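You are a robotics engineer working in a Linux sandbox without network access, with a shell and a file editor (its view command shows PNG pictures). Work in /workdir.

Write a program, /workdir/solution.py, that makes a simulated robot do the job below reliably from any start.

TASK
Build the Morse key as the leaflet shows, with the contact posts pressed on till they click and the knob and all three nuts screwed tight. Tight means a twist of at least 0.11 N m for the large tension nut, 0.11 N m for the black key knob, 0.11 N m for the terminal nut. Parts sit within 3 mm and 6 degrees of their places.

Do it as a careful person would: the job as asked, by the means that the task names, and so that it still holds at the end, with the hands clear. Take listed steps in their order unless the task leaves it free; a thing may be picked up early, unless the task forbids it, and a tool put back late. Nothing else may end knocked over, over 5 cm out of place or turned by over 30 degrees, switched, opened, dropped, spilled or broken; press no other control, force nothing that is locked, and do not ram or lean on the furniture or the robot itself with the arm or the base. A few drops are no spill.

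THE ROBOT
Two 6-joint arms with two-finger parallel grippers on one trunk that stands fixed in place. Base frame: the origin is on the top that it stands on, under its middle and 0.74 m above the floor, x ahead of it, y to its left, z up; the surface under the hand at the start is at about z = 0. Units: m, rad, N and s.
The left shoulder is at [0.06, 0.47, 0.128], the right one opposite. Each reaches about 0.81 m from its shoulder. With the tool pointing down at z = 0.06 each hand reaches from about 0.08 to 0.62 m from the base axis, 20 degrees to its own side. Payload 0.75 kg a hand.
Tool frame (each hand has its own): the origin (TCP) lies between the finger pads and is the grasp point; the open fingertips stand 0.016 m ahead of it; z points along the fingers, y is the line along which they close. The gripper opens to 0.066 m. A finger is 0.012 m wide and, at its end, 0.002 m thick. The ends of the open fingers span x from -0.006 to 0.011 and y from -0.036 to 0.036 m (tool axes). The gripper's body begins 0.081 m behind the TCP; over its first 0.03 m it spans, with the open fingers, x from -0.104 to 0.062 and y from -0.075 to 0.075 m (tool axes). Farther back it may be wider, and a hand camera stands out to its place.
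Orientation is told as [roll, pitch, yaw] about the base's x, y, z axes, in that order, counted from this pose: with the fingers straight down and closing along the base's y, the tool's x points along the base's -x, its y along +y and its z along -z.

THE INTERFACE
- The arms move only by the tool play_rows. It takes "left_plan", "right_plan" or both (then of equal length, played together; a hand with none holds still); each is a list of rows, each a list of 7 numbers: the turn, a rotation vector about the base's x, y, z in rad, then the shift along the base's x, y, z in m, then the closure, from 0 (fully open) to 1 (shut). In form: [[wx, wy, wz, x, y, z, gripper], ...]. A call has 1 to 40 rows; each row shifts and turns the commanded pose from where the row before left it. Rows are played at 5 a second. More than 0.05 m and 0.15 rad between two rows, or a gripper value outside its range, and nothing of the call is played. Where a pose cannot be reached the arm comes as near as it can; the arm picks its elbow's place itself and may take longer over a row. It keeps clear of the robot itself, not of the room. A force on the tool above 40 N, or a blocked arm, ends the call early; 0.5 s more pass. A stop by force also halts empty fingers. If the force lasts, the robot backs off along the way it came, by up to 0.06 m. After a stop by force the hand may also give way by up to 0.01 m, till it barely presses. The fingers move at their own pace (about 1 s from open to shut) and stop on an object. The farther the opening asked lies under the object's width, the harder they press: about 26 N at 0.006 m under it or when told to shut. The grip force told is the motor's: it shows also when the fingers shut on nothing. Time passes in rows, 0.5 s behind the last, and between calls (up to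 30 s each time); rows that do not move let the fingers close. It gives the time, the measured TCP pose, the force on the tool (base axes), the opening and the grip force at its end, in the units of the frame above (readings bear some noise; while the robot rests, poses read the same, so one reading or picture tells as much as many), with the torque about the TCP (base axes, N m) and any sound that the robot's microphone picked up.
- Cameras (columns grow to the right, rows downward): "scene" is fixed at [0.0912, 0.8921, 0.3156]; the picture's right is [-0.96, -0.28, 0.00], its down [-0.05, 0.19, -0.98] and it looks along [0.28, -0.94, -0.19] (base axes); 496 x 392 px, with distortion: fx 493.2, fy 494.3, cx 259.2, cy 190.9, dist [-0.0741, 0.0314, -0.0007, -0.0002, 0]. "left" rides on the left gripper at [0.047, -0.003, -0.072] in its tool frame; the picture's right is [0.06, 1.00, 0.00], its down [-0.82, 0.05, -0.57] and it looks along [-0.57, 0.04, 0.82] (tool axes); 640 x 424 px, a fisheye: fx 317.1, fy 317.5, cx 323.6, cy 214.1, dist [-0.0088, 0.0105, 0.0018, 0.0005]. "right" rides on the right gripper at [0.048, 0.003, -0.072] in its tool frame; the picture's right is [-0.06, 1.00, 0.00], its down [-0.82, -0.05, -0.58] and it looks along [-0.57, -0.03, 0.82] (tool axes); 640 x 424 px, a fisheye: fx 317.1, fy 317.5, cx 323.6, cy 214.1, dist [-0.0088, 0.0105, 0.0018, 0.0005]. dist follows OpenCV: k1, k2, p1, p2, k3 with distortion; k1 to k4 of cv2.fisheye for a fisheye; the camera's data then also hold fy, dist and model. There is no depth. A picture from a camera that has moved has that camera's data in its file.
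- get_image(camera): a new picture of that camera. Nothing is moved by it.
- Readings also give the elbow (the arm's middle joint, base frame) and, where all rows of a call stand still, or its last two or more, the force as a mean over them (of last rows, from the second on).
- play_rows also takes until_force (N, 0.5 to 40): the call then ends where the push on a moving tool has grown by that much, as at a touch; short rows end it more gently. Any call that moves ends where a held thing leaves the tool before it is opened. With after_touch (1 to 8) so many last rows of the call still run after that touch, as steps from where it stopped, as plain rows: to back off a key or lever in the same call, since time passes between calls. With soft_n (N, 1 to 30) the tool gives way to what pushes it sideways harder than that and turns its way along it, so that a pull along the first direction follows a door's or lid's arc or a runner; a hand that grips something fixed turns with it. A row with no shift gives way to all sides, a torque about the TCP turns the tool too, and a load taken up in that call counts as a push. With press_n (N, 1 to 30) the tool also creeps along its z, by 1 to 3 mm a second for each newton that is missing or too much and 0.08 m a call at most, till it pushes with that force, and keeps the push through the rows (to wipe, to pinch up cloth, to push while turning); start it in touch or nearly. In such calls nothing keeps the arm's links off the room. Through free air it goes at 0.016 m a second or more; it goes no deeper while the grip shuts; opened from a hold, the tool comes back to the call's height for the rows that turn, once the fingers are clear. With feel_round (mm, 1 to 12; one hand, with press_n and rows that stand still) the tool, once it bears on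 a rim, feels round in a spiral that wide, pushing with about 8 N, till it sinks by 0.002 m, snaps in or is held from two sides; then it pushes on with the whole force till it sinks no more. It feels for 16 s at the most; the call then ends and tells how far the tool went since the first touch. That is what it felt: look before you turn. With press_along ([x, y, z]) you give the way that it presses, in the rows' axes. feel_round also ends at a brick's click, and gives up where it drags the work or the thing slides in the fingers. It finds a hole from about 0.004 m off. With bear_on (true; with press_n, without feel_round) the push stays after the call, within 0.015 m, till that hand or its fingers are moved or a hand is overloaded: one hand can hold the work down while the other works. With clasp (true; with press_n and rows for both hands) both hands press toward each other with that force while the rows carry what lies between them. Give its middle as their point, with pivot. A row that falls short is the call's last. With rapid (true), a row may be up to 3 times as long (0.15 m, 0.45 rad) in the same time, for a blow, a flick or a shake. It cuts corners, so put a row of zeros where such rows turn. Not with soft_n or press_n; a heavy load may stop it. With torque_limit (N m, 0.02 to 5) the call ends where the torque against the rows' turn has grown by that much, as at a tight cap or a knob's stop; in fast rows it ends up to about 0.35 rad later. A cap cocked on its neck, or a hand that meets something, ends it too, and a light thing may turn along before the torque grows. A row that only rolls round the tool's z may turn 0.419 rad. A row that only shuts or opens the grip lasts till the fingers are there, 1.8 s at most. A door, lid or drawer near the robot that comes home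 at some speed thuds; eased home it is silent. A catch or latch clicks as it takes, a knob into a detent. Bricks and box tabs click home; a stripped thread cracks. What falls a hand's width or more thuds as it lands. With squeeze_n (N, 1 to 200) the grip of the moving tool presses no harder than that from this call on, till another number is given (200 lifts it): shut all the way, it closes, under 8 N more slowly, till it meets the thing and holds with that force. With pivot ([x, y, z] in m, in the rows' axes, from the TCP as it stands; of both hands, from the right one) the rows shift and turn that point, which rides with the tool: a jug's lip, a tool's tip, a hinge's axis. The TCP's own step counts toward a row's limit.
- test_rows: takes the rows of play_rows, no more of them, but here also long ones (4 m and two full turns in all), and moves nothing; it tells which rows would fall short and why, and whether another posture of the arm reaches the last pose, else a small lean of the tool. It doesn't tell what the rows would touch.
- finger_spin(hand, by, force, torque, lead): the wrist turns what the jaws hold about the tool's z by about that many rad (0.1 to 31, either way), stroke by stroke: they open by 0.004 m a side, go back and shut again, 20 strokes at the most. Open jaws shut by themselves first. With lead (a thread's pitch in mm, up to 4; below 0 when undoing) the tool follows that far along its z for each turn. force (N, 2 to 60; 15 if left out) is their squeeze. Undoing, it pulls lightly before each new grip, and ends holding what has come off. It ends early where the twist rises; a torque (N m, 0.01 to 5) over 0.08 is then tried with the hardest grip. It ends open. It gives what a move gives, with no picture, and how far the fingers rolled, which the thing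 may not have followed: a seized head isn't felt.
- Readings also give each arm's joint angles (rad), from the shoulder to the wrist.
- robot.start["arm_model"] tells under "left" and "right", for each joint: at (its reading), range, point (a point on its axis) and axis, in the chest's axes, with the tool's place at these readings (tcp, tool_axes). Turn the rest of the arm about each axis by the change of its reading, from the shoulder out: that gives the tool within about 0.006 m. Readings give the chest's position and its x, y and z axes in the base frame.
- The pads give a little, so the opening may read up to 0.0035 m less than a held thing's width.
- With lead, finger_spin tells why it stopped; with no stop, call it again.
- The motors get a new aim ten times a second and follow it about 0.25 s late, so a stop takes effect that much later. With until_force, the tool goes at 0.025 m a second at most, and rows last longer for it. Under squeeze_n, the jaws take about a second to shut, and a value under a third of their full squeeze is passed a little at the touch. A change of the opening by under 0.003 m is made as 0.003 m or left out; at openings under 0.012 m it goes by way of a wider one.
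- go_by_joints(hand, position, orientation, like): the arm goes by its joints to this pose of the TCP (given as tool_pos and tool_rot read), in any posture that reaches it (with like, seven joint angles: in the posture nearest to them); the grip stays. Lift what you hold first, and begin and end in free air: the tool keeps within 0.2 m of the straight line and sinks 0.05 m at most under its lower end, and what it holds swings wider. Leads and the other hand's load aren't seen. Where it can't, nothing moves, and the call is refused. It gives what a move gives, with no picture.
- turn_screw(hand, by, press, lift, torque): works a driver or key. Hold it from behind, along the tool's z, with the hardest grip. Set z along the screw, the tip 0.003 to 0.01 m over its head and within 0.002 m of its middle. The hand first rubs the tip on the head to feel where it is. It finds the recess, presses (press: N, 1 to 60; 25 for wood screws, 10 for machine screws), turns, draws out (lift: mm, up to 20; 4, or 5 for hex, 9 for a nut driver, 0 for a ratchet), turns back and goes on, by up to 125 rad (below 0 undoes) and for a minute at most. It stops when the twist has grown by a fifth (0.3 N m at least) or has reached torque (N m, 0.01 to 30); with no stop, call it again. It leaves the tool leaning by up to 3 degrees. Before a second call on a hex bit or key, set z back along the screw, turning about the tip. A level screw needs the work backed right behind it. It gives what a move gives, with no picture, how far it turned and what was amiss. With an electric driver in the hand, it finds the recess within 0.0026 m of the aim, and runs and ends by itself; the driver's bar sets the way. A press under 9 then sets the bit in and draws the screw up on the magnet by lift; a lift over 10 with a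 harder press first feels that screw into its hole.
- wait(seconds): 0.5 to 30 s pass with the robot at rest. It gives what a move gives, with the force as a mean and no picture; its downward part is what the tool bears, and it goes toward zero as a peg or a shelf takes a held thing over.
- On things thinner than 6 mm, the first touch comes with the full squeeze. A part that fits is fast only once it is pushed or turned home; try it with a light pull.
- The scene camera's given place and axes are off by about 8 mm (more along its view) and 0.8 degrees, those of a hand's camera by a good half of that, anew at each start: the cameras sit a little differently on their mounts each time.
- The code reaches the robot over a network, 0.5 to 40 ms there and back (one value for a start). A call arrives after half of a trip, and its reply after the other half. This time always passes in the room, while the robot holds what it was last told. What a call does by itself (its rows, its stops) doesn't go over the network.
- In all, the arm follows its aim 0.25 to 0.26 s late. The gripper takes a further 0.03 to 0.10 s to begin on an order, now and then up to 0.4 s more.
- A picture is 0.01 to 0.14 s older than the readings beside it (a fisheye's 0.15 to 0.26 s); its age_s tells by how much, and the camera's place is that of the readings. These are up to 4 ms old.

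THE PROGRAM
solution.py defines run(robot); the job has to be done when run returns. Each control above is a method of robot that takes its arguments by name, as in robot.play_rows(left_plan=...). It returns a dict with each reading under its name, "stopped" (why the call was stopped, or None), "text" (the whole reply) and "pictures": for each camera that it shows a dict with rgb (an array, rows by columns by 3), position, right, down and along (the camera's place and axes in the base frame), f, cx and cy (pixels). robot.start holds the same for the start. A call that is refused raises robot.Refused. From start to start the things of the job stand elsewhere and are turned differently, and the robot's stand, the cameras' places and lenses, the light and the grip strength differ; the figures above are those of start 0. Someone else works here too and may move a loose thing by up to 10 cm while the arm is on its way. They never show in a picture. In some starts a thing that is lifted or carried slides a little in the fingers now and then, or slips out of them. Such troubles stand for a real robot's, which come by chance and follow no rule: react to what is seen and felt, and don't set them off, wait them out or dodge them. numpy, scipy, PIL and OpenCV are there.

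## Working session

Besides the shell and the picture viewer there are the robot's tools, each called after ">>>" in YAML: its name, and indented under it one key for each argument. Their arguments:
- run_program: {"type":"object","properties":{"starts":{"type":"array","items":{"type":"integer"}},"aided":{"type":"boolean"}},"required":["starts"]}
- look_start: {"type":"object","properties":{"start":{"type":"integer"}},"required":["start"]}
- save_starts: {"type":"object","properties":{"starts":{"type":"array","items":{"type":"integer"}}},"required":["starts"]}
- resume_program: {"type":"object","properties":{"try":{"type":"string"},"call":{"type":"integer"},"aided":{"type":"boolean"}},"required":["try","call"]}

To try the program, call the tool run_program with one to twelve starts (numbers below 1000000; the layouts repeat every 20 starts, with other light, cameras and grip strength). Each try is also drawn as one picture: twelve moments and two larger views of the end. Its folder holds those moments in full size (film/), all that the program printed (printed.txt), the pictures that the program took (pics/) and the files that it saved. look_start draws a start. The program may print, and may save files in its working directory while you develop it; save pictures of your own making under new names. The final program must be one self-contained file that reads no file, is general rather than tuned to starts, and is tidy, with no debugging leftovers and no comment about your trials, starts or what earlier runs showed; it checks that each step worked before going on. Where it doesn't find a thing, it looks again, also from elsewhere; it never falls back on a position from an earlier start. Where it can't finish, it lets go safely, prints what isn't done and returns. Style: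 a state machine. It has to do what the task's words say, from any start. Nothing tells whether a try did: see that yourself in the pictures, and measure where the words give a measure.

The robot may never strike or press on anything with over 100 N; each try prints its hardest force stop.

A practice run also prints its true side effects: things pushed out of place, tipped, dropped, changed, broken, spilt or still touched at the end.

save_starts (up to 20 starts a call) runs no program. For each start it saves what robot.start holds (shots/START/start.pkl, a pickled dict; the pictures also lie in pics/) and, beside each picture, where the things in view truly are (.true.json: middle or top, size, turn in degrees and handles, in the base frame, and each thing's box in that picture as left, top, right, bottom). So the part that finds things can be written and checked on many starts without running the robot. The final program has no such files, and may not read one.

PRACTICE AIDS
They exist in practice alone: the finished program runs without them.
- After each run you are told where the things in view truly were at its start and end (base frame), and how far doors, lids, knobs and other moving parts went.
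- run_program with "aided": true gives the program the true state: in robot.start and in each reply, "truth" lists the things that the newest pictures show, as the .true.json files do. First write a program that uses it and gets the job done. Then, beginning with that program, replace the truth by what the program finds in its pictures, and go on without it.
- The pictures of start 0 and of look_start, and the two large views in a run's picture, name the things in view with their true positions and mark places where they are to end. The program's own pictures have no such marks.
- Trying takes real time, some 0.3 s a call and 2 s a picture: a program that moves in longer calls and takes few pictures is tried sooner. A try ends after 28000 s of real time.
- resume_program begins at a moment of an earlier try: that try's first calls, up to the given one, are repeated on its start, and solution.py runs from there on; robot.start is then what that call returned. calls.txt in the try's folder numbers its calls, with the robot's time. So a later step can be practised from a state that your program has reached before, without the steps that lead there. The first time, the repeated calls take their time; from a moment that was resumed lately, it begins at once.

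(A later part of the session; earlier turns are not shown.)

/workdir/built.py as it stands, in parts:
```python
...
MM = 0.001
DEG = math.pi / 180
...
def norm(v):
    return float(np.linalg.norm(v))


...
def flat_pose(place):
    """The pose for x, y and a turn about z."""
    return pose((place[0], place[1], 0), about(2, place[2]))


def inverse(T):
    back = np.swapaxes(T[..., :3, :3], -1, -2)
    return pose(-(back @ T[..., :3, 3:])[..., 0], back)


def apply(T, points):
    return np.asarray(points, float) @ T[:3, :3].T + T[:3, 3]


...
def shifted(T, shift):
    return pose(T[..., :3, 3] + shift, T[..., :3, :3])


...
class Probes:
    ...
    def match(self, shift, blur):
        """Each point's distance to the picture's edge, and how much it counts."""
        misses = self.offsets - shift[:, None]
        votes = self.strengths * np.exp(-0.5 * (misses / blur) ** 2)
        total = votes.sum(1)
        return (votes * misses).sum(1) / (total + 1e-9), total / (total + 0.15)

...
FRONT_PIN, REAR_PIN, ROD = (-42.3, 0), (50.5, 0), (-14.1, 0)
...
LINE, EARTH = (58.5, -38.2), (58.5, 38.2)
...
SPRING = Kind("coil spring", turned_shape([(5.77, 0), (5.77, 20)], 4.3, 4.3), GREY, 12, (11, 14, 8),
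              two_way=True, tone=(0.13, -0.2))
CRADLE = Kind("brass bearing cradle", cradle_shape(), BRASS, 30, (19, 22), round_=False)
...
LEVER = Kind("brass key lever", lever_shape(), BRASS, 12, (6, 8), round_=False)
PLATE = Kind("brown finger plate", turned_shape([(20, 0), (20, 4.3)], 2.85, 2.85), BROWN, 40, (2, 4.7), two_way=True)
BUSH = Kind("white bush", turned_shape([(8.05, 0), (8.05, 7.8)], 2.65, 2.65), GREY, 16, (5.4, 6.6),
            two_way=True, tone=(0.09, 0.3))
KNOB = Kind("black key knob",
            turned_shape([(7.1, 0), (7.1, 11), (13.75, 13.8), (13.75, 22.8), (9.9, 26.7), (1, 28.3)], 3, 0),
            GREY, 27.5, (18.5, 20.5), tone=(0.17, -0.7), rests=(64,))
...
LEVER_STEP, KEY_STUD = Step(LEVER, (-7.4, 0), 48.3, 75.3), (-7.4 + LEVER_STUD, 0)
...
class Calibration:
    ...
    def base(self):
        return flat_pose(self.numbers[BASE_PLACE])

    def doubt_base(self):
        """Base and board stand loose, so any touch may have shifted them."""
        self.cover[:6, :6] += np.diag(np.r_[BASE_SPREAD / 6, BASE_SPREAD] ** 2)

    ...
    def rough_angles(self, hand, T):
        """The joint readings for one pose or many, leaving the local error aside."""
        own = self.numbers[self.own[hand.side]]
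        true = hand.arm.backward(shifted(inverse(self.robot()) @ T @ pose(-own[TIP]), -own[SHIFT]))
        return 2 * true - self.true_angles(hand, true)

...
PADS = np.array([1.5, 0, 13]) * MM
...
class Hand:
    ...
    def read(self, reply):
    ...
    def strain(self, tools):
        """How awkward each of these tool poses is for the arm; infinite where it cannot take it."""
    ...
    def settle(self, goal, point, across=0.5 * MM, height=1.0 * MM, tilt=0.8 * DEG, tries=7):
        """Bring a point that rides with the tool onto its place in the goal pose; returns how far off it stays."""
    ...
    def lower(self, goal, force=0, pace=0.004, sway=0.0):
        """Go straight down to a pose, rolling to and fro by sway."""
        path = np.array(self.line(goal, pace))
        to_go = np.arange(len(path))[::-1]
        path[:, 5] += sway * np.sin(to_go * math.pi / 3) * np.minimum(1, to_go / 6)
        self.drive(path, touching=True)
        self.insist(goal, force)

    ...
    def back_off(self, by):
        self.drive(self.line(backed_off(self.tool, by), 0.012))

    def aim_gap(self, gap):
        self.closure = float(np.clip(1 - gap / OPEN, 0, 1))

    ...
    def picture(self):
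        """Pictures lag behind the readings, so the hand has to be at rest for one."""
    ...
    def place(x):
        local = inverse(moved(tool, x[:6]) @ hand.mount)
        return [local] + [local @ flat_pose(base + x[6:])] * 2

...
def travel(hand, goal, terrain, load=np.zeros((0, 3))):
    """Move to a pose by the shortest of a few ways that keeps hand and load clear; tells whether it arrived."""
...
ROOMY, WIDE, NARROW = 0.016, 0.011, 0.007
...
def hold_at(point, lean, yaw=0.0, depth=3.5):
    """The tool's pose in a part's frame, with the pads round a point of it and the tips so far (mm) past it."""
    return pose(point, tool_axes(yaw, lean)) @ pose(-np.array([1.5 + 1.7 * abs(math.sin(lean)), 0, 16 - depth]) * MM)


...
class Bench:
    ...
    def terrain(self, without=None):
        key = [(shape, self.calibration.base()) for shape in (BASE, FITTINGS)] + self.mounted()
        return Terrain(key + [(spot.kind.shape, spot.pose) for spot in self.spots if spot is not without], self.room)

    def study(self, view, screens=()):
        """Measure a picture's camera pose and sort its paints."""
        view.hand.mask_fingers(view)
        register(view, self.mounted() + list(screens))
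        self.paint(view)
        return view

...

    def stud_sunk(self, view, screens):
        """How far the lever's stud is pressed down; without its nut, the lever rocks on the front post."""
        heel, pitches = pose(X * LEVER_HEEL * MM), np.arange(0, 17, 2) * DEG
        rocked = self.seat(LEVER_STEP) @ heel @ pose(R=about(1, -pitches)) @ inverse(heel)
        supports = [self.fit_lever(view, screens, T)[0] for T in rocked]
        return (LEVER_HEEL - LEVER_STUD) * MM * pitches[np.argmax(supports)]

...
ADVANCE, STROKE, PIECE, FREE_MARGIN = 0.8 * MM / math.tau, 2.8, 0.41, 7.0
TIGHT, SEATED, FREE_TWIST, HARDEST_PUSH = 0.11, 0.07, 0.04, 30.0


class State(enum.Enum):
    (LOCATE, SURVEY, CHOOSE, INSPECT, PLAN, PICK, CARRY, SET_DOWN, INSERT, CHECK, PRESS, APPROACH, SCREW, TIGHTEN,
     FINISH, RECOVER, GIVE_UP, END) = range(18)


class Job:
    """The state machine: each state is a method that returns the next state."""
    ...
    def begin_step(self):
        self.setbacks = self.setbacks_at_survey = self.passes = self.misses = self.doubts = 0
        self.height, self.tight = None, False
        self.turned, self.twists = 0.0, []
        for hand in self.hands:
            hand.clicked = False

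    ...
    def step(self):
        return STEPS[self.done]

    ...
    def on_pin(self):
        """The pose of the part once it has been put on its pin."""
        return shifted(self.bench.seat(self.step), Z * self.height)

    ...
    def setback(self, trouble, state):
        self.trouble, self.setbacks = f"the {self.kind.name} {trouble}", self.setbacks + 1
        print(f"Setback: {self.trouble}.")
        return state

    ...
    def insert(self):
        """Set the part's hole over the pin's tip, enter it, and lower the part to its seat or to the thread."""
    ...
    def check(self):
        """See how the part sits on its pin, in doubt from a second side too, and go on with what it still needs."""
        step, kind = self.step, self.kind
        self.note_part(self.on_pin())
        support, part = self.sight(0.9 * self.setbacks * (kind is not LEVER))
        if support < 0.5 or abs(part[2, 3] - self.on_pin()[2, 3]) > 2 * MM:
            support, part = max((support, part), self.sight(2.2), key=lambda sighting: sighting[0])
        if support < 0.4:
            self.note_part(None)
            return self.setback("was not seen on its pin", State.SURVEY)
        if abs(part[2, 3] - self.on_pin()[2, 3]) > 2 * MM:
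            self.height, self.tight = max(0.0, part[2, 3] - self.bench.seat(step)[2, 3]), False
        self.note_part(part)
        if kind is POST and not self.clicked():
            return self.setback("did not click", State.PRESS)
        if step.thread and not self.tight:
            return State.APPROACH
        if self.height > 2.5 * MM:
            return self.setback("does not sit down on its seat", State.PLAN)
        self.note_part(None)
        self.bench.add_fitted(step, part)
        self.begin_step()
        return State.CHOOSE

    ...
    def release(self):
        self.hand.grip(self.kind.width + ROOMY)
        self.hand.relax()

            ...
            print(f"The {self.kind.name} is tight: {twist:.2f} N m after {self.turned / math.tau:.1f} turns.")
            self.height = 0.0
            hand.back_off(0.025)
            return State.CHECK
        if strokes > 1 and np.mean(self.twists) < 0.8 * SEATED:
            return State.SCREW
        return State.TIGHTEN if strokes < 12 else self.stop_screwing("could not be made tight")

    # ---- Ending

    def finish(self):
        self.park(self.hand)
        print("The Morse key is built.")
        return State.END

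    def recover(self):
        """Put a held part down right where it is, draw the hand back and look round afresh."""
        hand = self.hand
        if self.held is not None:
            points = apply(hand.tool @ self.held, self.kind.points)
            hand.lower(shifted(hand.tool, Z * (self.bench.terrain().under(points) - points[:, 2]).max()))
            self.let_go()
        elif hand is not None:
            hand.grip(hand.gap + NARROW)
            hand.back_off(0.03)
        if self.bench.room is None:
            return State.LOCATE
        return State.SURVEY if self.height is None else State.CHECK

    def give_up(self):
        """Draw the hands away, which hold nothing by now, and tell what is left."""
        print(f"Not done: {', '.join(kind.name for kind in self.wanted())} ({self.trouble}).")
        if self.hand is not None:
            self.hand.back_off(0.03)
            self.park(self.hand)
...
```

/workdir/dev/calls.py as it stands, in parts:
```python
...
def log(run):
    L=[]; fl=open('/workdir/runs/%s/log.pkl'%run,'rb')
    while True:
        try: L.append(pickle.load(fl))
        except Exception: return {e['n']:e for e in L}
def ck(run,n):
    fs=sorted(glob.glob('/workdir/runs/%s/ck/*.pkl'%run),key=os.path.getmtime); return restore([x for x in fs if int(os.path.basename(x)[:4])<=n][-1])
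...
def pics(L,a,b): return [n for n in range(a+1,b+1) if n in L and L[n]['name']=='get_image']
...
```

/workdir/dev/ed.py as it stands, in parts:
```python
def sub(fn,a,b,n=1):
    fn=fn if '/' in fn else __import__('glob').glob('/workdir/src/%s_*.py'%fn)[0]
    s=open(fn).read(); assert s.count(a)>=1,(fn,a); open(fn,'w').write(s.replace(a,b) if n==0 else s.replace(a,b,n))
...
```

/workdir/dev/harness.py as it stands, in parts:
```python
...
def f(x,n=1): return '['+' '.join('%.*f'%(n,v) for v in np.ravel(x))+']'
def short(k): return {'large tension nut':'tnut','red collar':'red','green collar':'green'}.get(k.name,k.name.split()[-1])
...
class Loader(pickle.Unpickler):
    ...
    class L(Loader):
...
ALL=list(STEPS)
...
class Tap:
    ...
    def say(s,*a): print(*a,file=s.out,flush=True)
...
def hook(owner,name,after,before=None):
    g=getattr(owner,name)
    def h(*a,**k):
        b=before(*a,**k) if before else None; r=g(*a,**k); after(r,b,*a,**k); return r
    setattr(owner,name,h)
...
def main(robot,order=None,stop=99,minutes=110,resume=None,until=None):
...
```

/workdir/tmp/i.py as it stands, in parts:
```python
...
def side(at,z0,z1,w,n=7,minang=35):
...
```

View /workdir/tmp/ends.png

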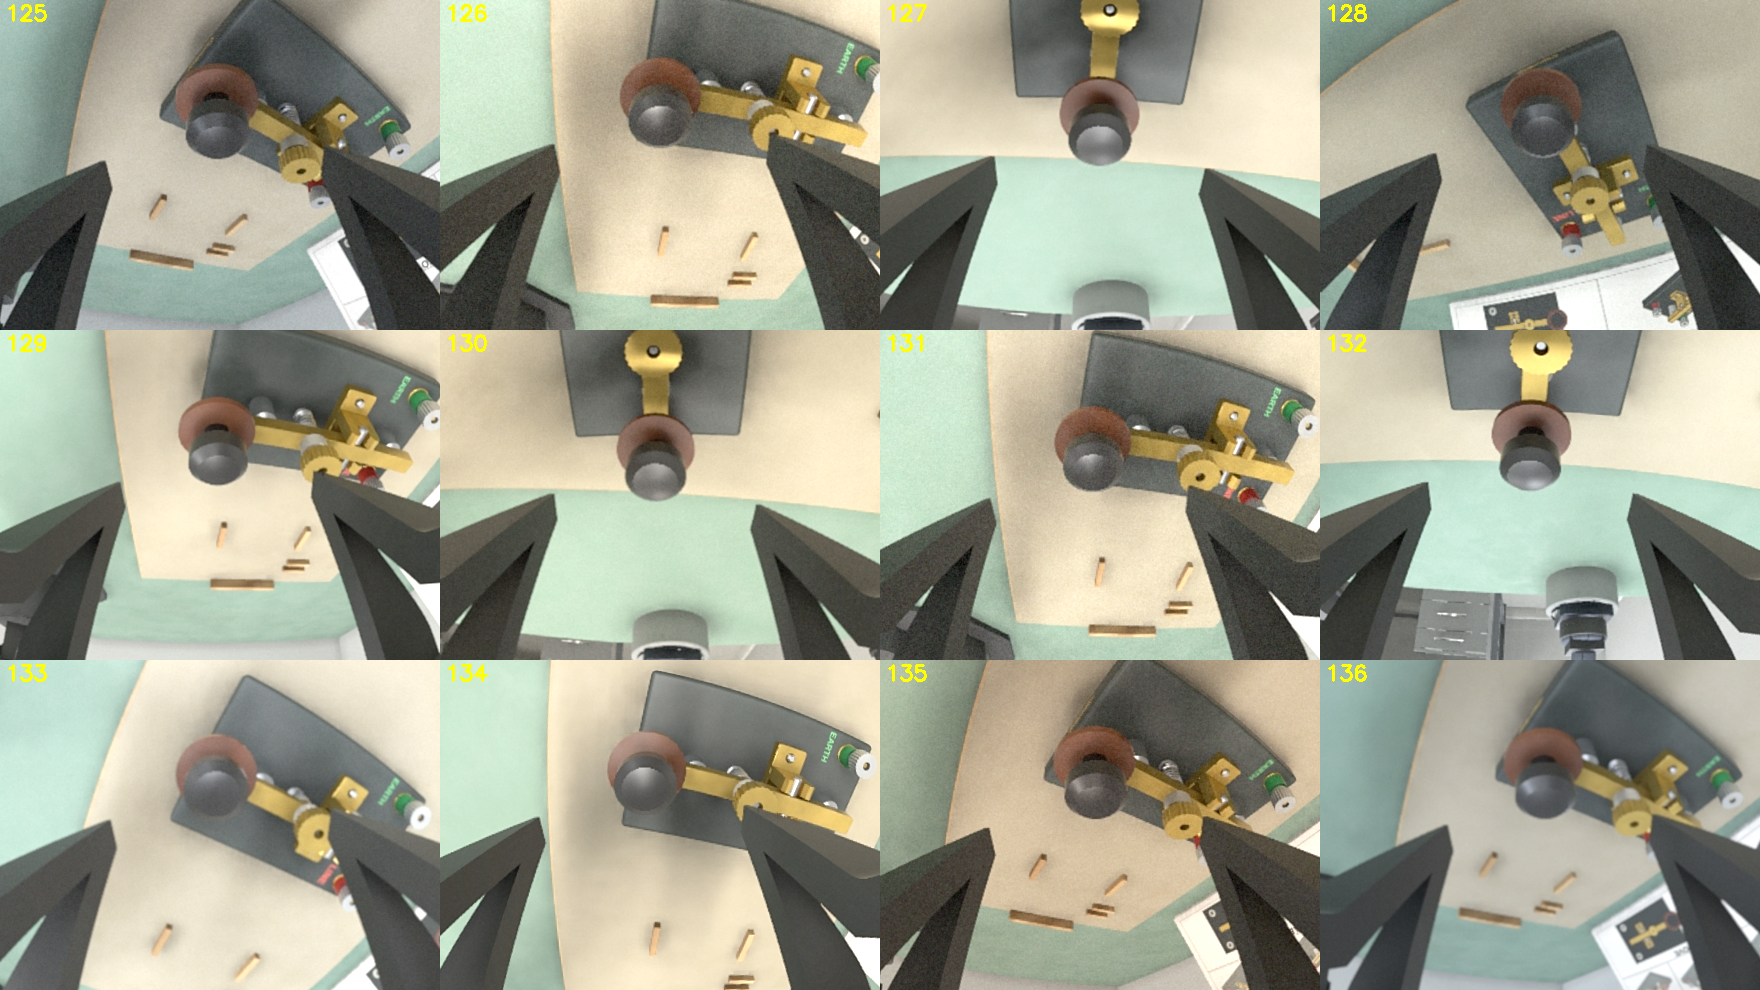

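```bash
cd /workdir && cat > tmp/play.py <<'EOF'
import re,glob,sys,numpy as np
for fn in sorted(glob.glob('runs/024*/trace.txt')+glob.glob('runs/027*/trace.txt')):
    out=[];st=None;last=None
    for l in open(fn):
        m=re.match(r'([A-Z_]+) (\w*) call',l)
        if m: st=(m[1],m[2])
        m=re.match(r'   lever \[(.*?)\]',l)
        if m:
            v=np.array(m[1].split(),float); lat=v[4]-62.3*np.radians(v[2])
            tag=st[1][0]+st[0][:2].lower()
            out.append((tag+':' if tag!=last else '')+'%.1f'%lat); last=tag; lon=v[3]
    if out: print(fn.split('/')[1][:3]+fn.split('start')[1][:2],' '.join(out),'| x %.1f'%lon)
EOF
python tmp/play.py | cut -c1-220
```

```text
02433 pca:-3.6 pin:1.6 pch:2.2 kca:1.7 kin:1.7 kch:2.2 ksc:2.6 2.9 2.3 2.9 2.2 2.1 2.2 kti:2.5 2.8 kch:2.7 | x -0.2
02434 pca:2.4 pin:2.6 pch:2.3 kca:1.5 kin:1.5 kch:1.9 ksc:2.2 2.6 2.5 2.4 2.6 2.5 2.6 kti:2.7 2.6 kch:2.5 | x 0.2
02435 pca:-2.8 pin:-2.1 pch:-2.0 kca:-2.2 kin:-2.0 kch:-1.3 ksc:-1.3 -0.7 -0.4 -0.4 -0.5 -0.5 -0.7 kti:-0.8 -0.7 kch:-0.8 | x -0.6
02436 pca:1.5 pin:2.6 pch:3.0 kca:2.0 kin:1.9 kch:2.6 ksc:2.7 3.1 3.2 3.2 3.2 3.3 3.3 kti:1.9 2.0 ksc:2.2 kti:2.1 2.0 kch:1.9 | x -0.0
02437 pca:0.8 pin:0.8 pch:0.8 | x -0.3
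02438 pca:1.1 pin:2.1 pch:0.9 kca:1.0 kin:0.9 kch:1.2 ksc:1.6 2.0 1.7 kti:1.8 1.9 2.1 2.3 2.2 2.3 2.3 2.4 2.5 2.4 2.4 2.6 kch:2.7 ksc:2.4 2.8 kti:2.6 2.5 ksc:2.6 | x -0.7
02439 pca:0.7 pin:-2.5 pch:-0.0 kca:-0.2 kin:-0.2 kch:2.3 ksc:2.0 -0.1 1.0 1.4 3.4 3.3 1.3 kti:1.5 2.8 kch:3.3 | x -0.0
02440 pca:1.0 pin:1.2 pch:1.2 kca:1.2 kin:1.2 kch:1.2 1.2 | x -0.0
02446 pca:1.6 pin:1.2 pch:2.5 kca:2.3 kin:2.2 kch:2.8 ksc:3.3 3.3 3.3 3.2 2.9 2.7 kti:3.2 3.0 ksc:2.9 kti:3.5 3.5 kch:3.0 | x -0.3
02447 pca:-0.0 pin:0.4 pch:1.3 kca:0.9 kin:0.8 kch:1.6 ksc:1.5 1.3 1.3 1.2 1.2 1.1 1.7 kti:2.3 2.6 ksc:2.0 kti:3.2 3.2 kch:3.2 | x -0.2
02448 pca:-0.3 pin:0.1 pch:0.9 kca:-0.1 kin:-0.1 kch:-0.3 ksc:0.5 0.4 0.6 0.6 0.7 0.7 kti:1.0 1.1 ksc:0.9 kti:0.3 -0.1 0.3 -0.2 0.0 -0.1 0.2 0.6 kch:0.6 | x -0.2
02450 pca:-0.1 pin:0.1 pch:0.5 kca:-0.3 kin:-0.4 kch:-0.0 ksc:-0.1 0.0 -0.1 -0.3 -0.3 -0.1 0.4 kti:1.1 1.0 kch:1.1 | x 0.5
02741 pca:2.1 pin:2.0 pch:2.0 kca:1.9 kin:2.0 kch:2.1 ksc:2.2 2.0 2.1 2.2 1.8 1.9 2.1 kti:2.2 kch:2.3 | x -0.7
02745 pca:0.2 pin:0.4 pch:1.6 kca:-1.8 kin:-1.8 kch:-1.5 ksc:-1.3 -0.9 -0.9 -0.2 -0.6 -0.6 -0.2 kti:-0.4 kch:-0.4 | x -0.4
02752 pca:1.0 pin:1.2 pch:0.8 kca:1.0 kin:1.0 kch:0.6 ksc:0.1 0.2 0.4 0.2 0.3 0.3 0.2 kti:1.8 kch:1.6 | x -0.3
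02753 pca:-0.0 pin:0.3 pch:0.2 kca:-0.5 kin:-0.5 kch:-0.2 ksc:-0.2 0.4 0.5 0.5 0.3 0.6 0.3 kti:-0.0 0.1 kch:-0.1 | x 0.1
02754 pca:2.4 pin:2.7 pch:3.1 kca:2.2 kin:2.2 kch:2.3 ksc:2.4 2.3 2.2 1.9 2.0 1.8 1.9 kti:2.1 2.4 kch:2.4 | x -0.6
02757 pca:-0.3 pin:0.4 pch:1.3 kca:1.8 kin:1.9 kch:1.4 ksc:0.9 1.3 1.0 1.1 1.5 1.2 2.2 kti:3.1 kch:2.8 | x -0.4
02758 pca:-0.7 pin:-0.4 pch:0.5 kca:0.0 kin:0.1 kch:0.4 ksc:0.7 0.6 0.5 0.6 0.9 0.7 1.1 kti:1.0 1.0 kch:1.1 | x -0.0
02759 pca:-1.2 pin:-1.5 pch:-1.1 kca:-1.2 kin:-1.3 kch:-0.7 ksc:-0.9 -0.8 -0.6 -0.8 -0.8 -0.9 -1.8 kti:-1.2 -1.3 kch:-1.4 | x -0.1
02760 pca:-1.5 pin:-1.3 pch:1.1 kca:0.5 kin:0.5 kch:0.9 ksc:0.9 0.9 0.8 0.9 1.0 0.9 1.1 kti:1.4 kch:1.4 | x -0.2
02767 pca:-0.3 pin:-0.9 pch:-0.3 kca:-1.1 kin:-1.2 kch:-0.3 ksc:-0.8 -0.7 -0.7 -0.6 -0.6 -0.3 -0.1 kti:0.7 kch:0.8 | x -0.2
02768 pca:-1.3 -1.0 pin:-1.0 pch:-1.1 kca:-1.5 kin:-1.5 kch:-1.2 ksc:-0.9 -0.7 -0.7 -0.8 -0.7 -0.7 -1.2 kti:-1.1 kch:-1.0 | x -0.3
02770 pca:-1.9 pin:-2.5 pch:-2.4 kca:-2.6 kin:-2.8 kch:-2.5 ksc:-2.5 -2.4 -2.2 -2.2 -2.2 -2.0 -1.9 kti:-1.9 -1.6 kch:-1.6 | x -0.1
```

```bash
cd /workdir && cat > tmp/play2.py <<'EOF'
import sys; sys.path.insert(0,'/workdir/dev')
from calls import *
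NOM={'contact post':[FRONT_PIN,REAR_PIN],'terminal nut':[LINE,EARTH],'large tension nut':[ROD],'morse key base':[(0,0)],'red collar':[LINE],'green collar':[EARTH]}
def rel(truth):
    b=[t for t in truth if t['name']=='morse key base'][0]; B=flat_pose((*b['centre'][:2],(b['yaw']+90)*DEG)); A=[];y=[]
    for t in truth:
        if t['name'] in NOM:
            p=apply(inverse(B),np.array(t['centre']))[:2]*1e3; n=np.array(min(NOM[t['name']],key=lambda n:norm(p-n)),float)
            if norm(p-n)<4: A+=[[1,0,-n[1]],[0,1,n[0]]]; y+=list(p-n)
    A.append([0,0,60]); y.append(0)
    x=np.linalg.lstsq(np.array(A),np.array(y),rcond=None)[0]; B=B@flat_pose((x[0]*MM,x[1]*MM,x[2]))
    out={}
    for k,n in ((KNOB,KEY_STUD),(PLATE,KEY_STUD),(LEVER,(-7.4,0)),(CRADLE,(14.1,0)),(SPRING,ROD),(BUSH,ROD)):
        for t in truth:
            if t['name']==k.name: out[short(k)]=apply(inverse(B),np.array(t['centre']))[:2]*1e3-n
    return out
if __name__=='__main__':
  for d in sorted(glob.glob('runs/024*')+glob.glob('runs/027*')):
    run=d.split('/')[1]; L=log(run); P=pics(L,0,99999); tr=open(d+'/trace.txt').read()
    if 'done 13' not in tr: continue
    v=np.array(re.findall(r'   lever \[(.*?)\]',tr)[-1].split(),float); o=rel(L[P[-1]]['r']['truth'])
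    print(run,'seen [%.1f %.1f]'%(v[3],v[4]-62.3*np.radians(v[2])),' '.join('%s %s'%(k,f(x)) for k,x in o.items()))
  print(L[P[-1]]['r']['truth'][0])
EOF
python tmp/play2.py; cat src/g_scene.py
```

```text
024_start33 seen [-0.2 2.7] knob [0.0 2.3] plate [0.0 2.3] lever [-0.2 0.7] cradle [0.4 0.8] spring [1.4 -0.8] bush [0.5 0.3]
024_start34 seen [0.2 2.5] knob [0.1 3.0] plate [0.1 3.0] lever [-0.6 0.4] cradle [0.0 0.6] spring [-0.9 0.6] bush [0.2 -0.3]
024_start35 seen [-0.6 -0.8] knob [0.7 -1.0] plate [0.7 -1.0] lever [0.4 -1.1] cradle [0.9 -0.1] spring [0.1 -0.4] bush [0.1 -0.4]
024_start36 seen [-0.0 1.9] knob [0.0 2.7] plate [0.0 2.7] lever [-0.2 0.8] cradle [0.3 0.2] spring [0.5 -0.3] bush [0.5 -0.3]
024_start39 seen [-0.0 3.3] knob [-0.1 2.9] plate [0.8 3.9] lever [-0.4 0.5] cradle [0.2 0.0] spring [0.4 -0.7] bush [0.3 0.3]
024_start46 seen [-0.3 3.0] knob [-0.0 2.5] plate [1.0 3.5] lever [-0.3 1.2] cradle [0.2 0.2] spring [0.4 0.3] bush [0.4 0.3]
024_start47 seen [-0.2 3.2] knob [0.0 2.4] plate [1.1 3.3] lever [-0.2 0.5] cradle [0.4 0.4] spring [0.4 0.1] bush [0.4 0.1]
024_start48 seen [-0.2 0.6] knob [0.1 0.8] plate [0.2 -0.2] lever [-0.1 -0.0] cradle [0.4 -0.2] spring [-0.4 -0.3] bush [0.6 -0.2]
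024_start50 seen [0.5 1.1] knob [0.7 1.4] plate [0.7 1.4] lever [-0.4 -0.1] cradle [0.2 -0.5] spring [-0.7 0.6] bush [0.2 -0.5]
027_start41 seen [-0.7 2.3] knob [-0.0 2.4] plate [-0.0 2.4] lever [-0.9 0.9] cradle [-0.3 -0.1] spring [0.9 -0.5] bush [-0.2 0.4]
027_start45 seen [-0.4 -0.4] knob [0.6 -0.6] plate [0.6 -0.6] lever [-0.4 -0.8] cradle [0.1 0.3] spring [1.2 -0.3] bush [0.2 -0.4]
027_start52 seen [-0.3 1.6] knob [0.2 1.5] plate [0.2 1.5] lever [-0.1 0.6] cradle [0.4 0.0] spring [-1.4 -0.5] bush [-0.4 0.5]
027_start53 seen [0.1 -0.1] knob [-0.1 0.3] plate [-0.1 0.3] lever [-0.4 0.2] cradle [0.1 0.1] spring [-0.7 0.6] bush [0.3 -0.5]
027_start54 seen [-0.6 2.4] knob [-0.2 2.7] plate [-0.2 2.7] lever [-0.5 0.8] cradle [0.0 0.2] spring [0.2 0.7] bush [0.2 -0.3]
027_start57 seen [-0.4 2.8] knob [-0.3 2.5] plate [0.7 2.4] lever [-0.6 0.3] cradle [-0.1 -0.1] spring [0.1 -0.6] bush [0.1 -0.6]
027_start58 seen [-0.0 1.1] knob [0.2 0.9] plate [0.2 0.9] lever [-0.1 -0.1] cradle [0.4 0.3] spring [-0.4 0.8] bush [-0.4 -0.2]
027_start59 seen [-0.1 -1.4] knob [-0.0 -2.0] plate [-0.0 -1.0] lever [-0.3 -0.6] cradle [0.2 -0.5] spring [0.4 -0.7] bush [-0.6 0.3]
027_start60 seen [-0.2 1.4] knob [-0.4 2.0] plate [0.6 1.1] lever [-0.6 0.5] cradle [-0.1 0.3] spring [0.1 0.2] bush [1.1 -0.7]
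027_start67 seen [-0.2 0.8] knob [0.5 0.3] plate [0.5 0.3] lever [-0.7 -0.9] cradle [0.0 0.2] spring [-0.0 -1.4] bush [1.0 -0.5]
027_start68 seen [-0.3 -1.0] knob [0.7 -1.7] plate [0.7 -1.7] lever [0.4 -1.8] cradle [-0.1 -0.6] spring [0.1 0.1] bush [0.1 0.1]
027_start70 seen [-0.1 -1.6] knob [-0.2 -1.2] plate [0.8 -1.3] lever [0.2 -0.9] cradle [0.0 0.1] spring [0.1 1.1] bush [-0.0 0.1]
{'name': 'brass bearing cradle', 'centre': [0.382, 0.04, 0.045], 'size': [0.06, 0.02, 0.033], 'yaw': -82.0, 'tilt': 0, 'foot_top_z': [0.028, 0.061]}
# --------------------------------------------------------------------------
# Finding the kit, and the camera's pose from it
# --------------------------------------------------------------------------


def locate_board(views):
    """The board's x, y and turn in the frame of the cameras' poses."""
    cell, half = 0.005, 130
    axis = (np.arange(2 * half + 1) - half) * cell
    x, y = np.meshgrid(axis, axis, indexing="ij")
    green, dark = np.zeros(x.shape, np.float32), np.zeros(x.shape, np.float32)
    for view in views:
        pixels = view.project(np.stack([x + 0.35, y, np.full(x.shape, 0.015)], -1))
        shown = view.shows(pixels) & (np.abs(x) < 0.25)
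        colour = view.sample(view.rgb, pixels) + 4.0
        hue, light = np.log(colour[..., 1] / colour[..., 0]), np.log(colour.mean(-1))
        if shown.sum() > 200:
            green += shown * np.clip((hue - np.mean(np.percentile(hue[shown], (20, 90)))) / 0.08, -1, 1)
            dark += shown * np.clip((np.median(light[shown]) - light) / 0.4, 0, 1)
    best = (-np.inf, None)
    x, y = x[50:-50, 50:-50], y[50:-50, 50:-50]
    for angle in np.arange(-20, 21, 4) * DEG:
        along = np.abs(x * math.cos(angle) + y * math.sin(angle))
        across = np.abs(y * math.cos(angle) - x * math.sin(angle))
        on_board = np.maximum(along - BOARD_HALF[0], across - BOARD_HALF[1])
        on_base = np.maximum(along - BASE_HALF[0], across - BASE_HALF[1])
        edge = np.sign(on_board) * (np.abs(on_board) < 0.04)
        spot = 3.0 * (on_base < 0) - 1.5 * ((on_base > 0) & (on_base < 0.04))
        score = sum(cv2.matchTemplate(image, pattern.astype(np.float32), cv2.TM_CCORR)
                    for image, pattern in ((green, edge), (dark, spot)))
        i, j = np.unravel_index(score.argmax(), score.shape)
        best = max(best, (score[i, j], (0.35 + (i - 50) * cell, (j - 50) * cell, angle)))
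    return best[1]


def register(view, screens=()):
    """Measure the poses of hand and base from a picture; screens are shapes that may hide the edges."""
    hand, calibration = view.hand, view.hand.calibration
    H = calibration.expect(hand, view.q)
    expected = H @ calibration.cover @ H.T
    tool, base = calibration.tool(hand, view.q), calibration.numbers[BASE_PLACE].copy()
    variance = np.diag(expected)
    doubt = math.sqrt(variance[3:8].sum()) / max(0.08, (tool @ hand.mount)[2, 3]) + math.sqrt(variance[:3].sum())
    spans = [span for span in (70, 30, 12) if span < 5 * doubt * view.focal[0]] + [6, 3]

    def place(x):
        local = inverse(moved(tool, x[:6]) @ hand.mount)
        return [local] + [local @ flat_pose(base + x[6:])] * 2

    def probe(poses, span):
        hiding = [(shape, poses[0] @ T) for shape, T in screens]
        pins = np.full(len(FITTINGS.edges), span < 15)
        return [Probes(view, BOARD, poses[0], span, greener_outside, hiding + [(BASE, poses[1]), (FIXTURES, poses[0])]),
                Probes(view, BASE, poses[1], span, darker_inside, hiding + [(FITTINGS, poses[1])]),
                Probes(view, FITTINGS, poses[1], span, brighter_inside, hiding, pins)]

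    def attempt(spans):
        step, cover, support = adjust(probe, place, np.zeros(9), expected, spans)
        support = np.concatenate(support)
        return support.mean() if len(support) > 20 else 0.0, step, cover

    # A wide search can be drawn into the base's shadow, so a narrow one is tried as well.
    trials = [attempt(spans)] + ([attempt(spans[-3:])] if len(spans) > 3 else [])
    support, step, cover = max(trials, key=lambda trial: trial[0])
    sound = support > 0.4
    if sound:
        calibration.learn(H, step, cover)
    view.camera = calibration.tool(hand, view.q) @ hand.mount
    return sound
```

```bash
cd /workdir && python - <<'EOF'
import sys; sys.path.insert(0,'dev')
from ed import *
sub('l','''     FINISH, RECOVER, GIVE_UP, END) = range(18)''','''     CENTRE, FINISH, RECOVER, GIVE_UP, END) = range(19)''')
sub('l','''        self.setbacks = self.setbacks_at_survey = self.passes = self.misses = self.doubts = 0
''','''        self.setbacks = self.setbacks_at_survey = self.passes = self.misses = self.doubts = self.nudges = 0
''')
sub('l','''            return self.setback("does not sit down on its seat", State.PLAN)
''','''            return self.setback("does not sit down on its seat", State.PLAN)
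        if kind is KNOB and self.bench.lever_aside() > (WELL_CENTRED if self.nudges < 3 else IN_PLACE):
            return self.setback("stays off its place", State.CENTRE) if self.nudges else State.CENTRE
''')
sub('l','''TIGHT, SEATED, FREE_TWIST, HARDEST_PUSH = 0.11, 0.07, 0.04, 30.0
''','''TIGHT, SEATED, FREE_TWIST, HARDEST_PUSH = 0.11, 0.07, 0.04, 30.0
WELL_CENTRED, IN_PLACE = 1.3 * MM, 3 * MM
''')
sub('l','''    # ---- Ending

''','''    # ---- Ending

    def centre(self):
        """Take out the lever's play: the fingers shut on the knob from left and right of where it ought to be."""
        hand = self.hand
        grips = np.array([self.step.place @ hold_at(Z * KNOB.heights[0], 0, yaw) for yaw in (0, math.pi)])
        grip = grips[hand.strain(self.calibration.base() @ grips).argmin()]
        hand.aim_gap(KNOB.width + ROOMY)
        travel(hand, shifted(self.calibration.base() @ grip, Z * 0.016), self.bench.terrain())
        self.bench.study(hand.picture(), [(KNOB.shape, self.on_pin())])
        if hand.settle(self.calibration.base() @ grip, PADS, across=0.4 * MM, height=1.5 * MM) < 2.5 * MM:
            hand.grip(0)
        self.calibration.doubt_base()
        self.release()
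        hand.back_off(0.025)
        self.nudges += 1
        return State.CHECK

''')
sub('k','''    def stud_sunk(self, view, screens):''','''    def lever_aside(self):
        """How far the lever's play has taken its stud to one side."""
        return abs(apply(self.lever_play, np.r_[KEY_STUD, 0] * MM)[1])

    def stud_sunk(self, view, screens):''')
EOF
cat > tmp/stub_knob.py <<'EOF'
import sys; sys.path.insert(0,'/workdir/dev'); sys.path.insert(0,'/workdir/tmp')
from harness import *
import harness
from play2 import rel
def run(robot):
    lib.WELL_CENTRED=0.0; box={}
    g=Job.check
    def check(job):
        box['R']=job.robot; lib.WELL_CENTRED=0.0 if job.nudges<2 else 1.3*MM; return g(job)
    Job.check=check
    def aside(r,b,B):
        R=box['R']
        try: o=' '.join('%s %s'%(k,f(x)) for k,x in rel(R.truth).items() if k in('knob','plate','lever'))
        except Exception as e: o='?'
        R.say('   ASIDE seen %.1f'%(apply(B.lever_play,np.r_[KEY_STUD,0]*MM)[1]*1e3),o)
    hook(Bench,'lever_aside',aside)
    main(robot,order=[0,1,2,3,8,9,10,11,12],stop=9,minutes=70)
EOF
python dev/build.py && python dev/names.py; awk 'length>120' built.py; python - <<'EOF'
import sys; sys.path.insert(0,'/workdir/dev')
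from calls import *
for run in ['027_start41','027_start52','027_start59','024_start33','024_start46']:
    job=ck(run,99999)[0]; step=ALL[12]
    grips=np.array([step.place@hold_at(Z*KNOB.heights[0],0,y) for y in (0,math.pi)]); h=job.hand
    print(run,job.state,h.side,h.strain(job.calibration.base()@grips),f(job.calibration.rough_angles(h,job.calibration.base()@grips),2),job.bench.lever_aside())
EOF
cat src/i_room.py | sed -n '/^def travel/,$p'
```

```text
unused run
never set CORNER
never set SIZE
027_start41 State.CENTRE right [0.06 0.14] [1.11 0.34 1.55 0.02 1.25 1.23 1.12 0.34 1.56 0.02 1.25 -1.90] 0.001989063515637167
027_start52 State.CENTRE left [0.04 0.18] [-1.00 0.36 1.54 -0.00 1.28 -1.00 -1.01 0.35 1.55 -0.00 1.28 2.13] 0.0016483262261681652
027_start59 State.CENTRE right [0.06 0.14] [1.21 0.67 1.01 0.02 1.45 1.24 1.21 0.66 1.02 0.02 1.45 -1.90] 0.0015864494460680282
024_start33 State.CENTRE right [0.06 0.16] [1.20 0.60 1.13 0.05 1.39 1.17 1.20 0.59 1.14 0.05 1.39 -1.97] 0.0024403951200830084
024_start46 State.CENTRE right [0.05 0.16] [1.14 0.32 1.59 -0.03 1.21 1.13 1.14 0.32 1.59 -0.03 1.21 -2.00] 0.0026271393740692874
def travel(hand, goal, terrain, load=np.zeros((0, 3))):
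    """Move to a pose by the shortest of a few ways that keeps hand and load clear; tells whether it arrived."""
    def angles(T, height):
        return np.clip(hand.angles(shifted(T, Z * max(0, height - T[2, 3]))), LOWEST_ANGLES - 0.1, HIGHEST_ANGLES + 0.1)

    points = np.vstack([hand_points(max(hand.gap, OPEN * (1 - hand.closure)))[0], load])
    best = (np.inf, None)
    for height in (0, 0.06, 0.085, 0.11, 0.135, 0.17, 0.21):
        risen = angles(hand.tool, height) if height > hand.tool[2, 3] else hand.q
        stops = [hand.q, risen, angles(goal, height), angles(goal, 0)]
        path, cost = [], 0.0
        for a, b in zip(stops, stops[1:]):
            if norm(b - a) < 1e-6:
                continue
            fine = np.linspace(a, b, int(np.abs(b - a)[:5].sum() / 0.04 + abs(b - a)[5] / 0.2) + 3)
            poses = np.array([hand.calibration.tool(hand, q) for q in fine])
            steps = np.array([step_between(A, B) for A, B in zip(poses, poses[1:])])
            rows = np.r_[0, (np.linalg.norm(steps.reshape(-1, 2, 3), axis=2) / (0.13, 0.036)).max(1).cumsum()]
            evenly = np.linspace(0, rows[-1], math.ceil(rows[-1]) + 1)[1:]
            path += [a + (b - a) * share for share in np.interp(evenly, rows, np.linspace(0, 1, len(rows)))]
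            depths = [terrain.depths(poses, points, np.full(len(points), k)).max(1)[1:] > 0 for k in (1, 3)]
            cost += (1 + 2000 * depths[0] + 60 * depths[1]) @ np.diff(rows)
        best = min(best, (cost, path), key=lambda option: option[0])
        if cost < 1.01 * len(path):
            break
    path = best[1]
    if path:
        before = path[-2] if len(path) > 1 else hand.q
        hand.drive(path[:-1] + [0.3 * before + 0.7 * path[-1], path[-1]], rest=2)
    return norm(hand.tool[:3, 3] - goal[:3, 3]) < 0.02
```

```bash
cd /workdir && cp tmp/stub_knob.py solution.py; rm -f tmp/halt
```

```text
(no output)
```

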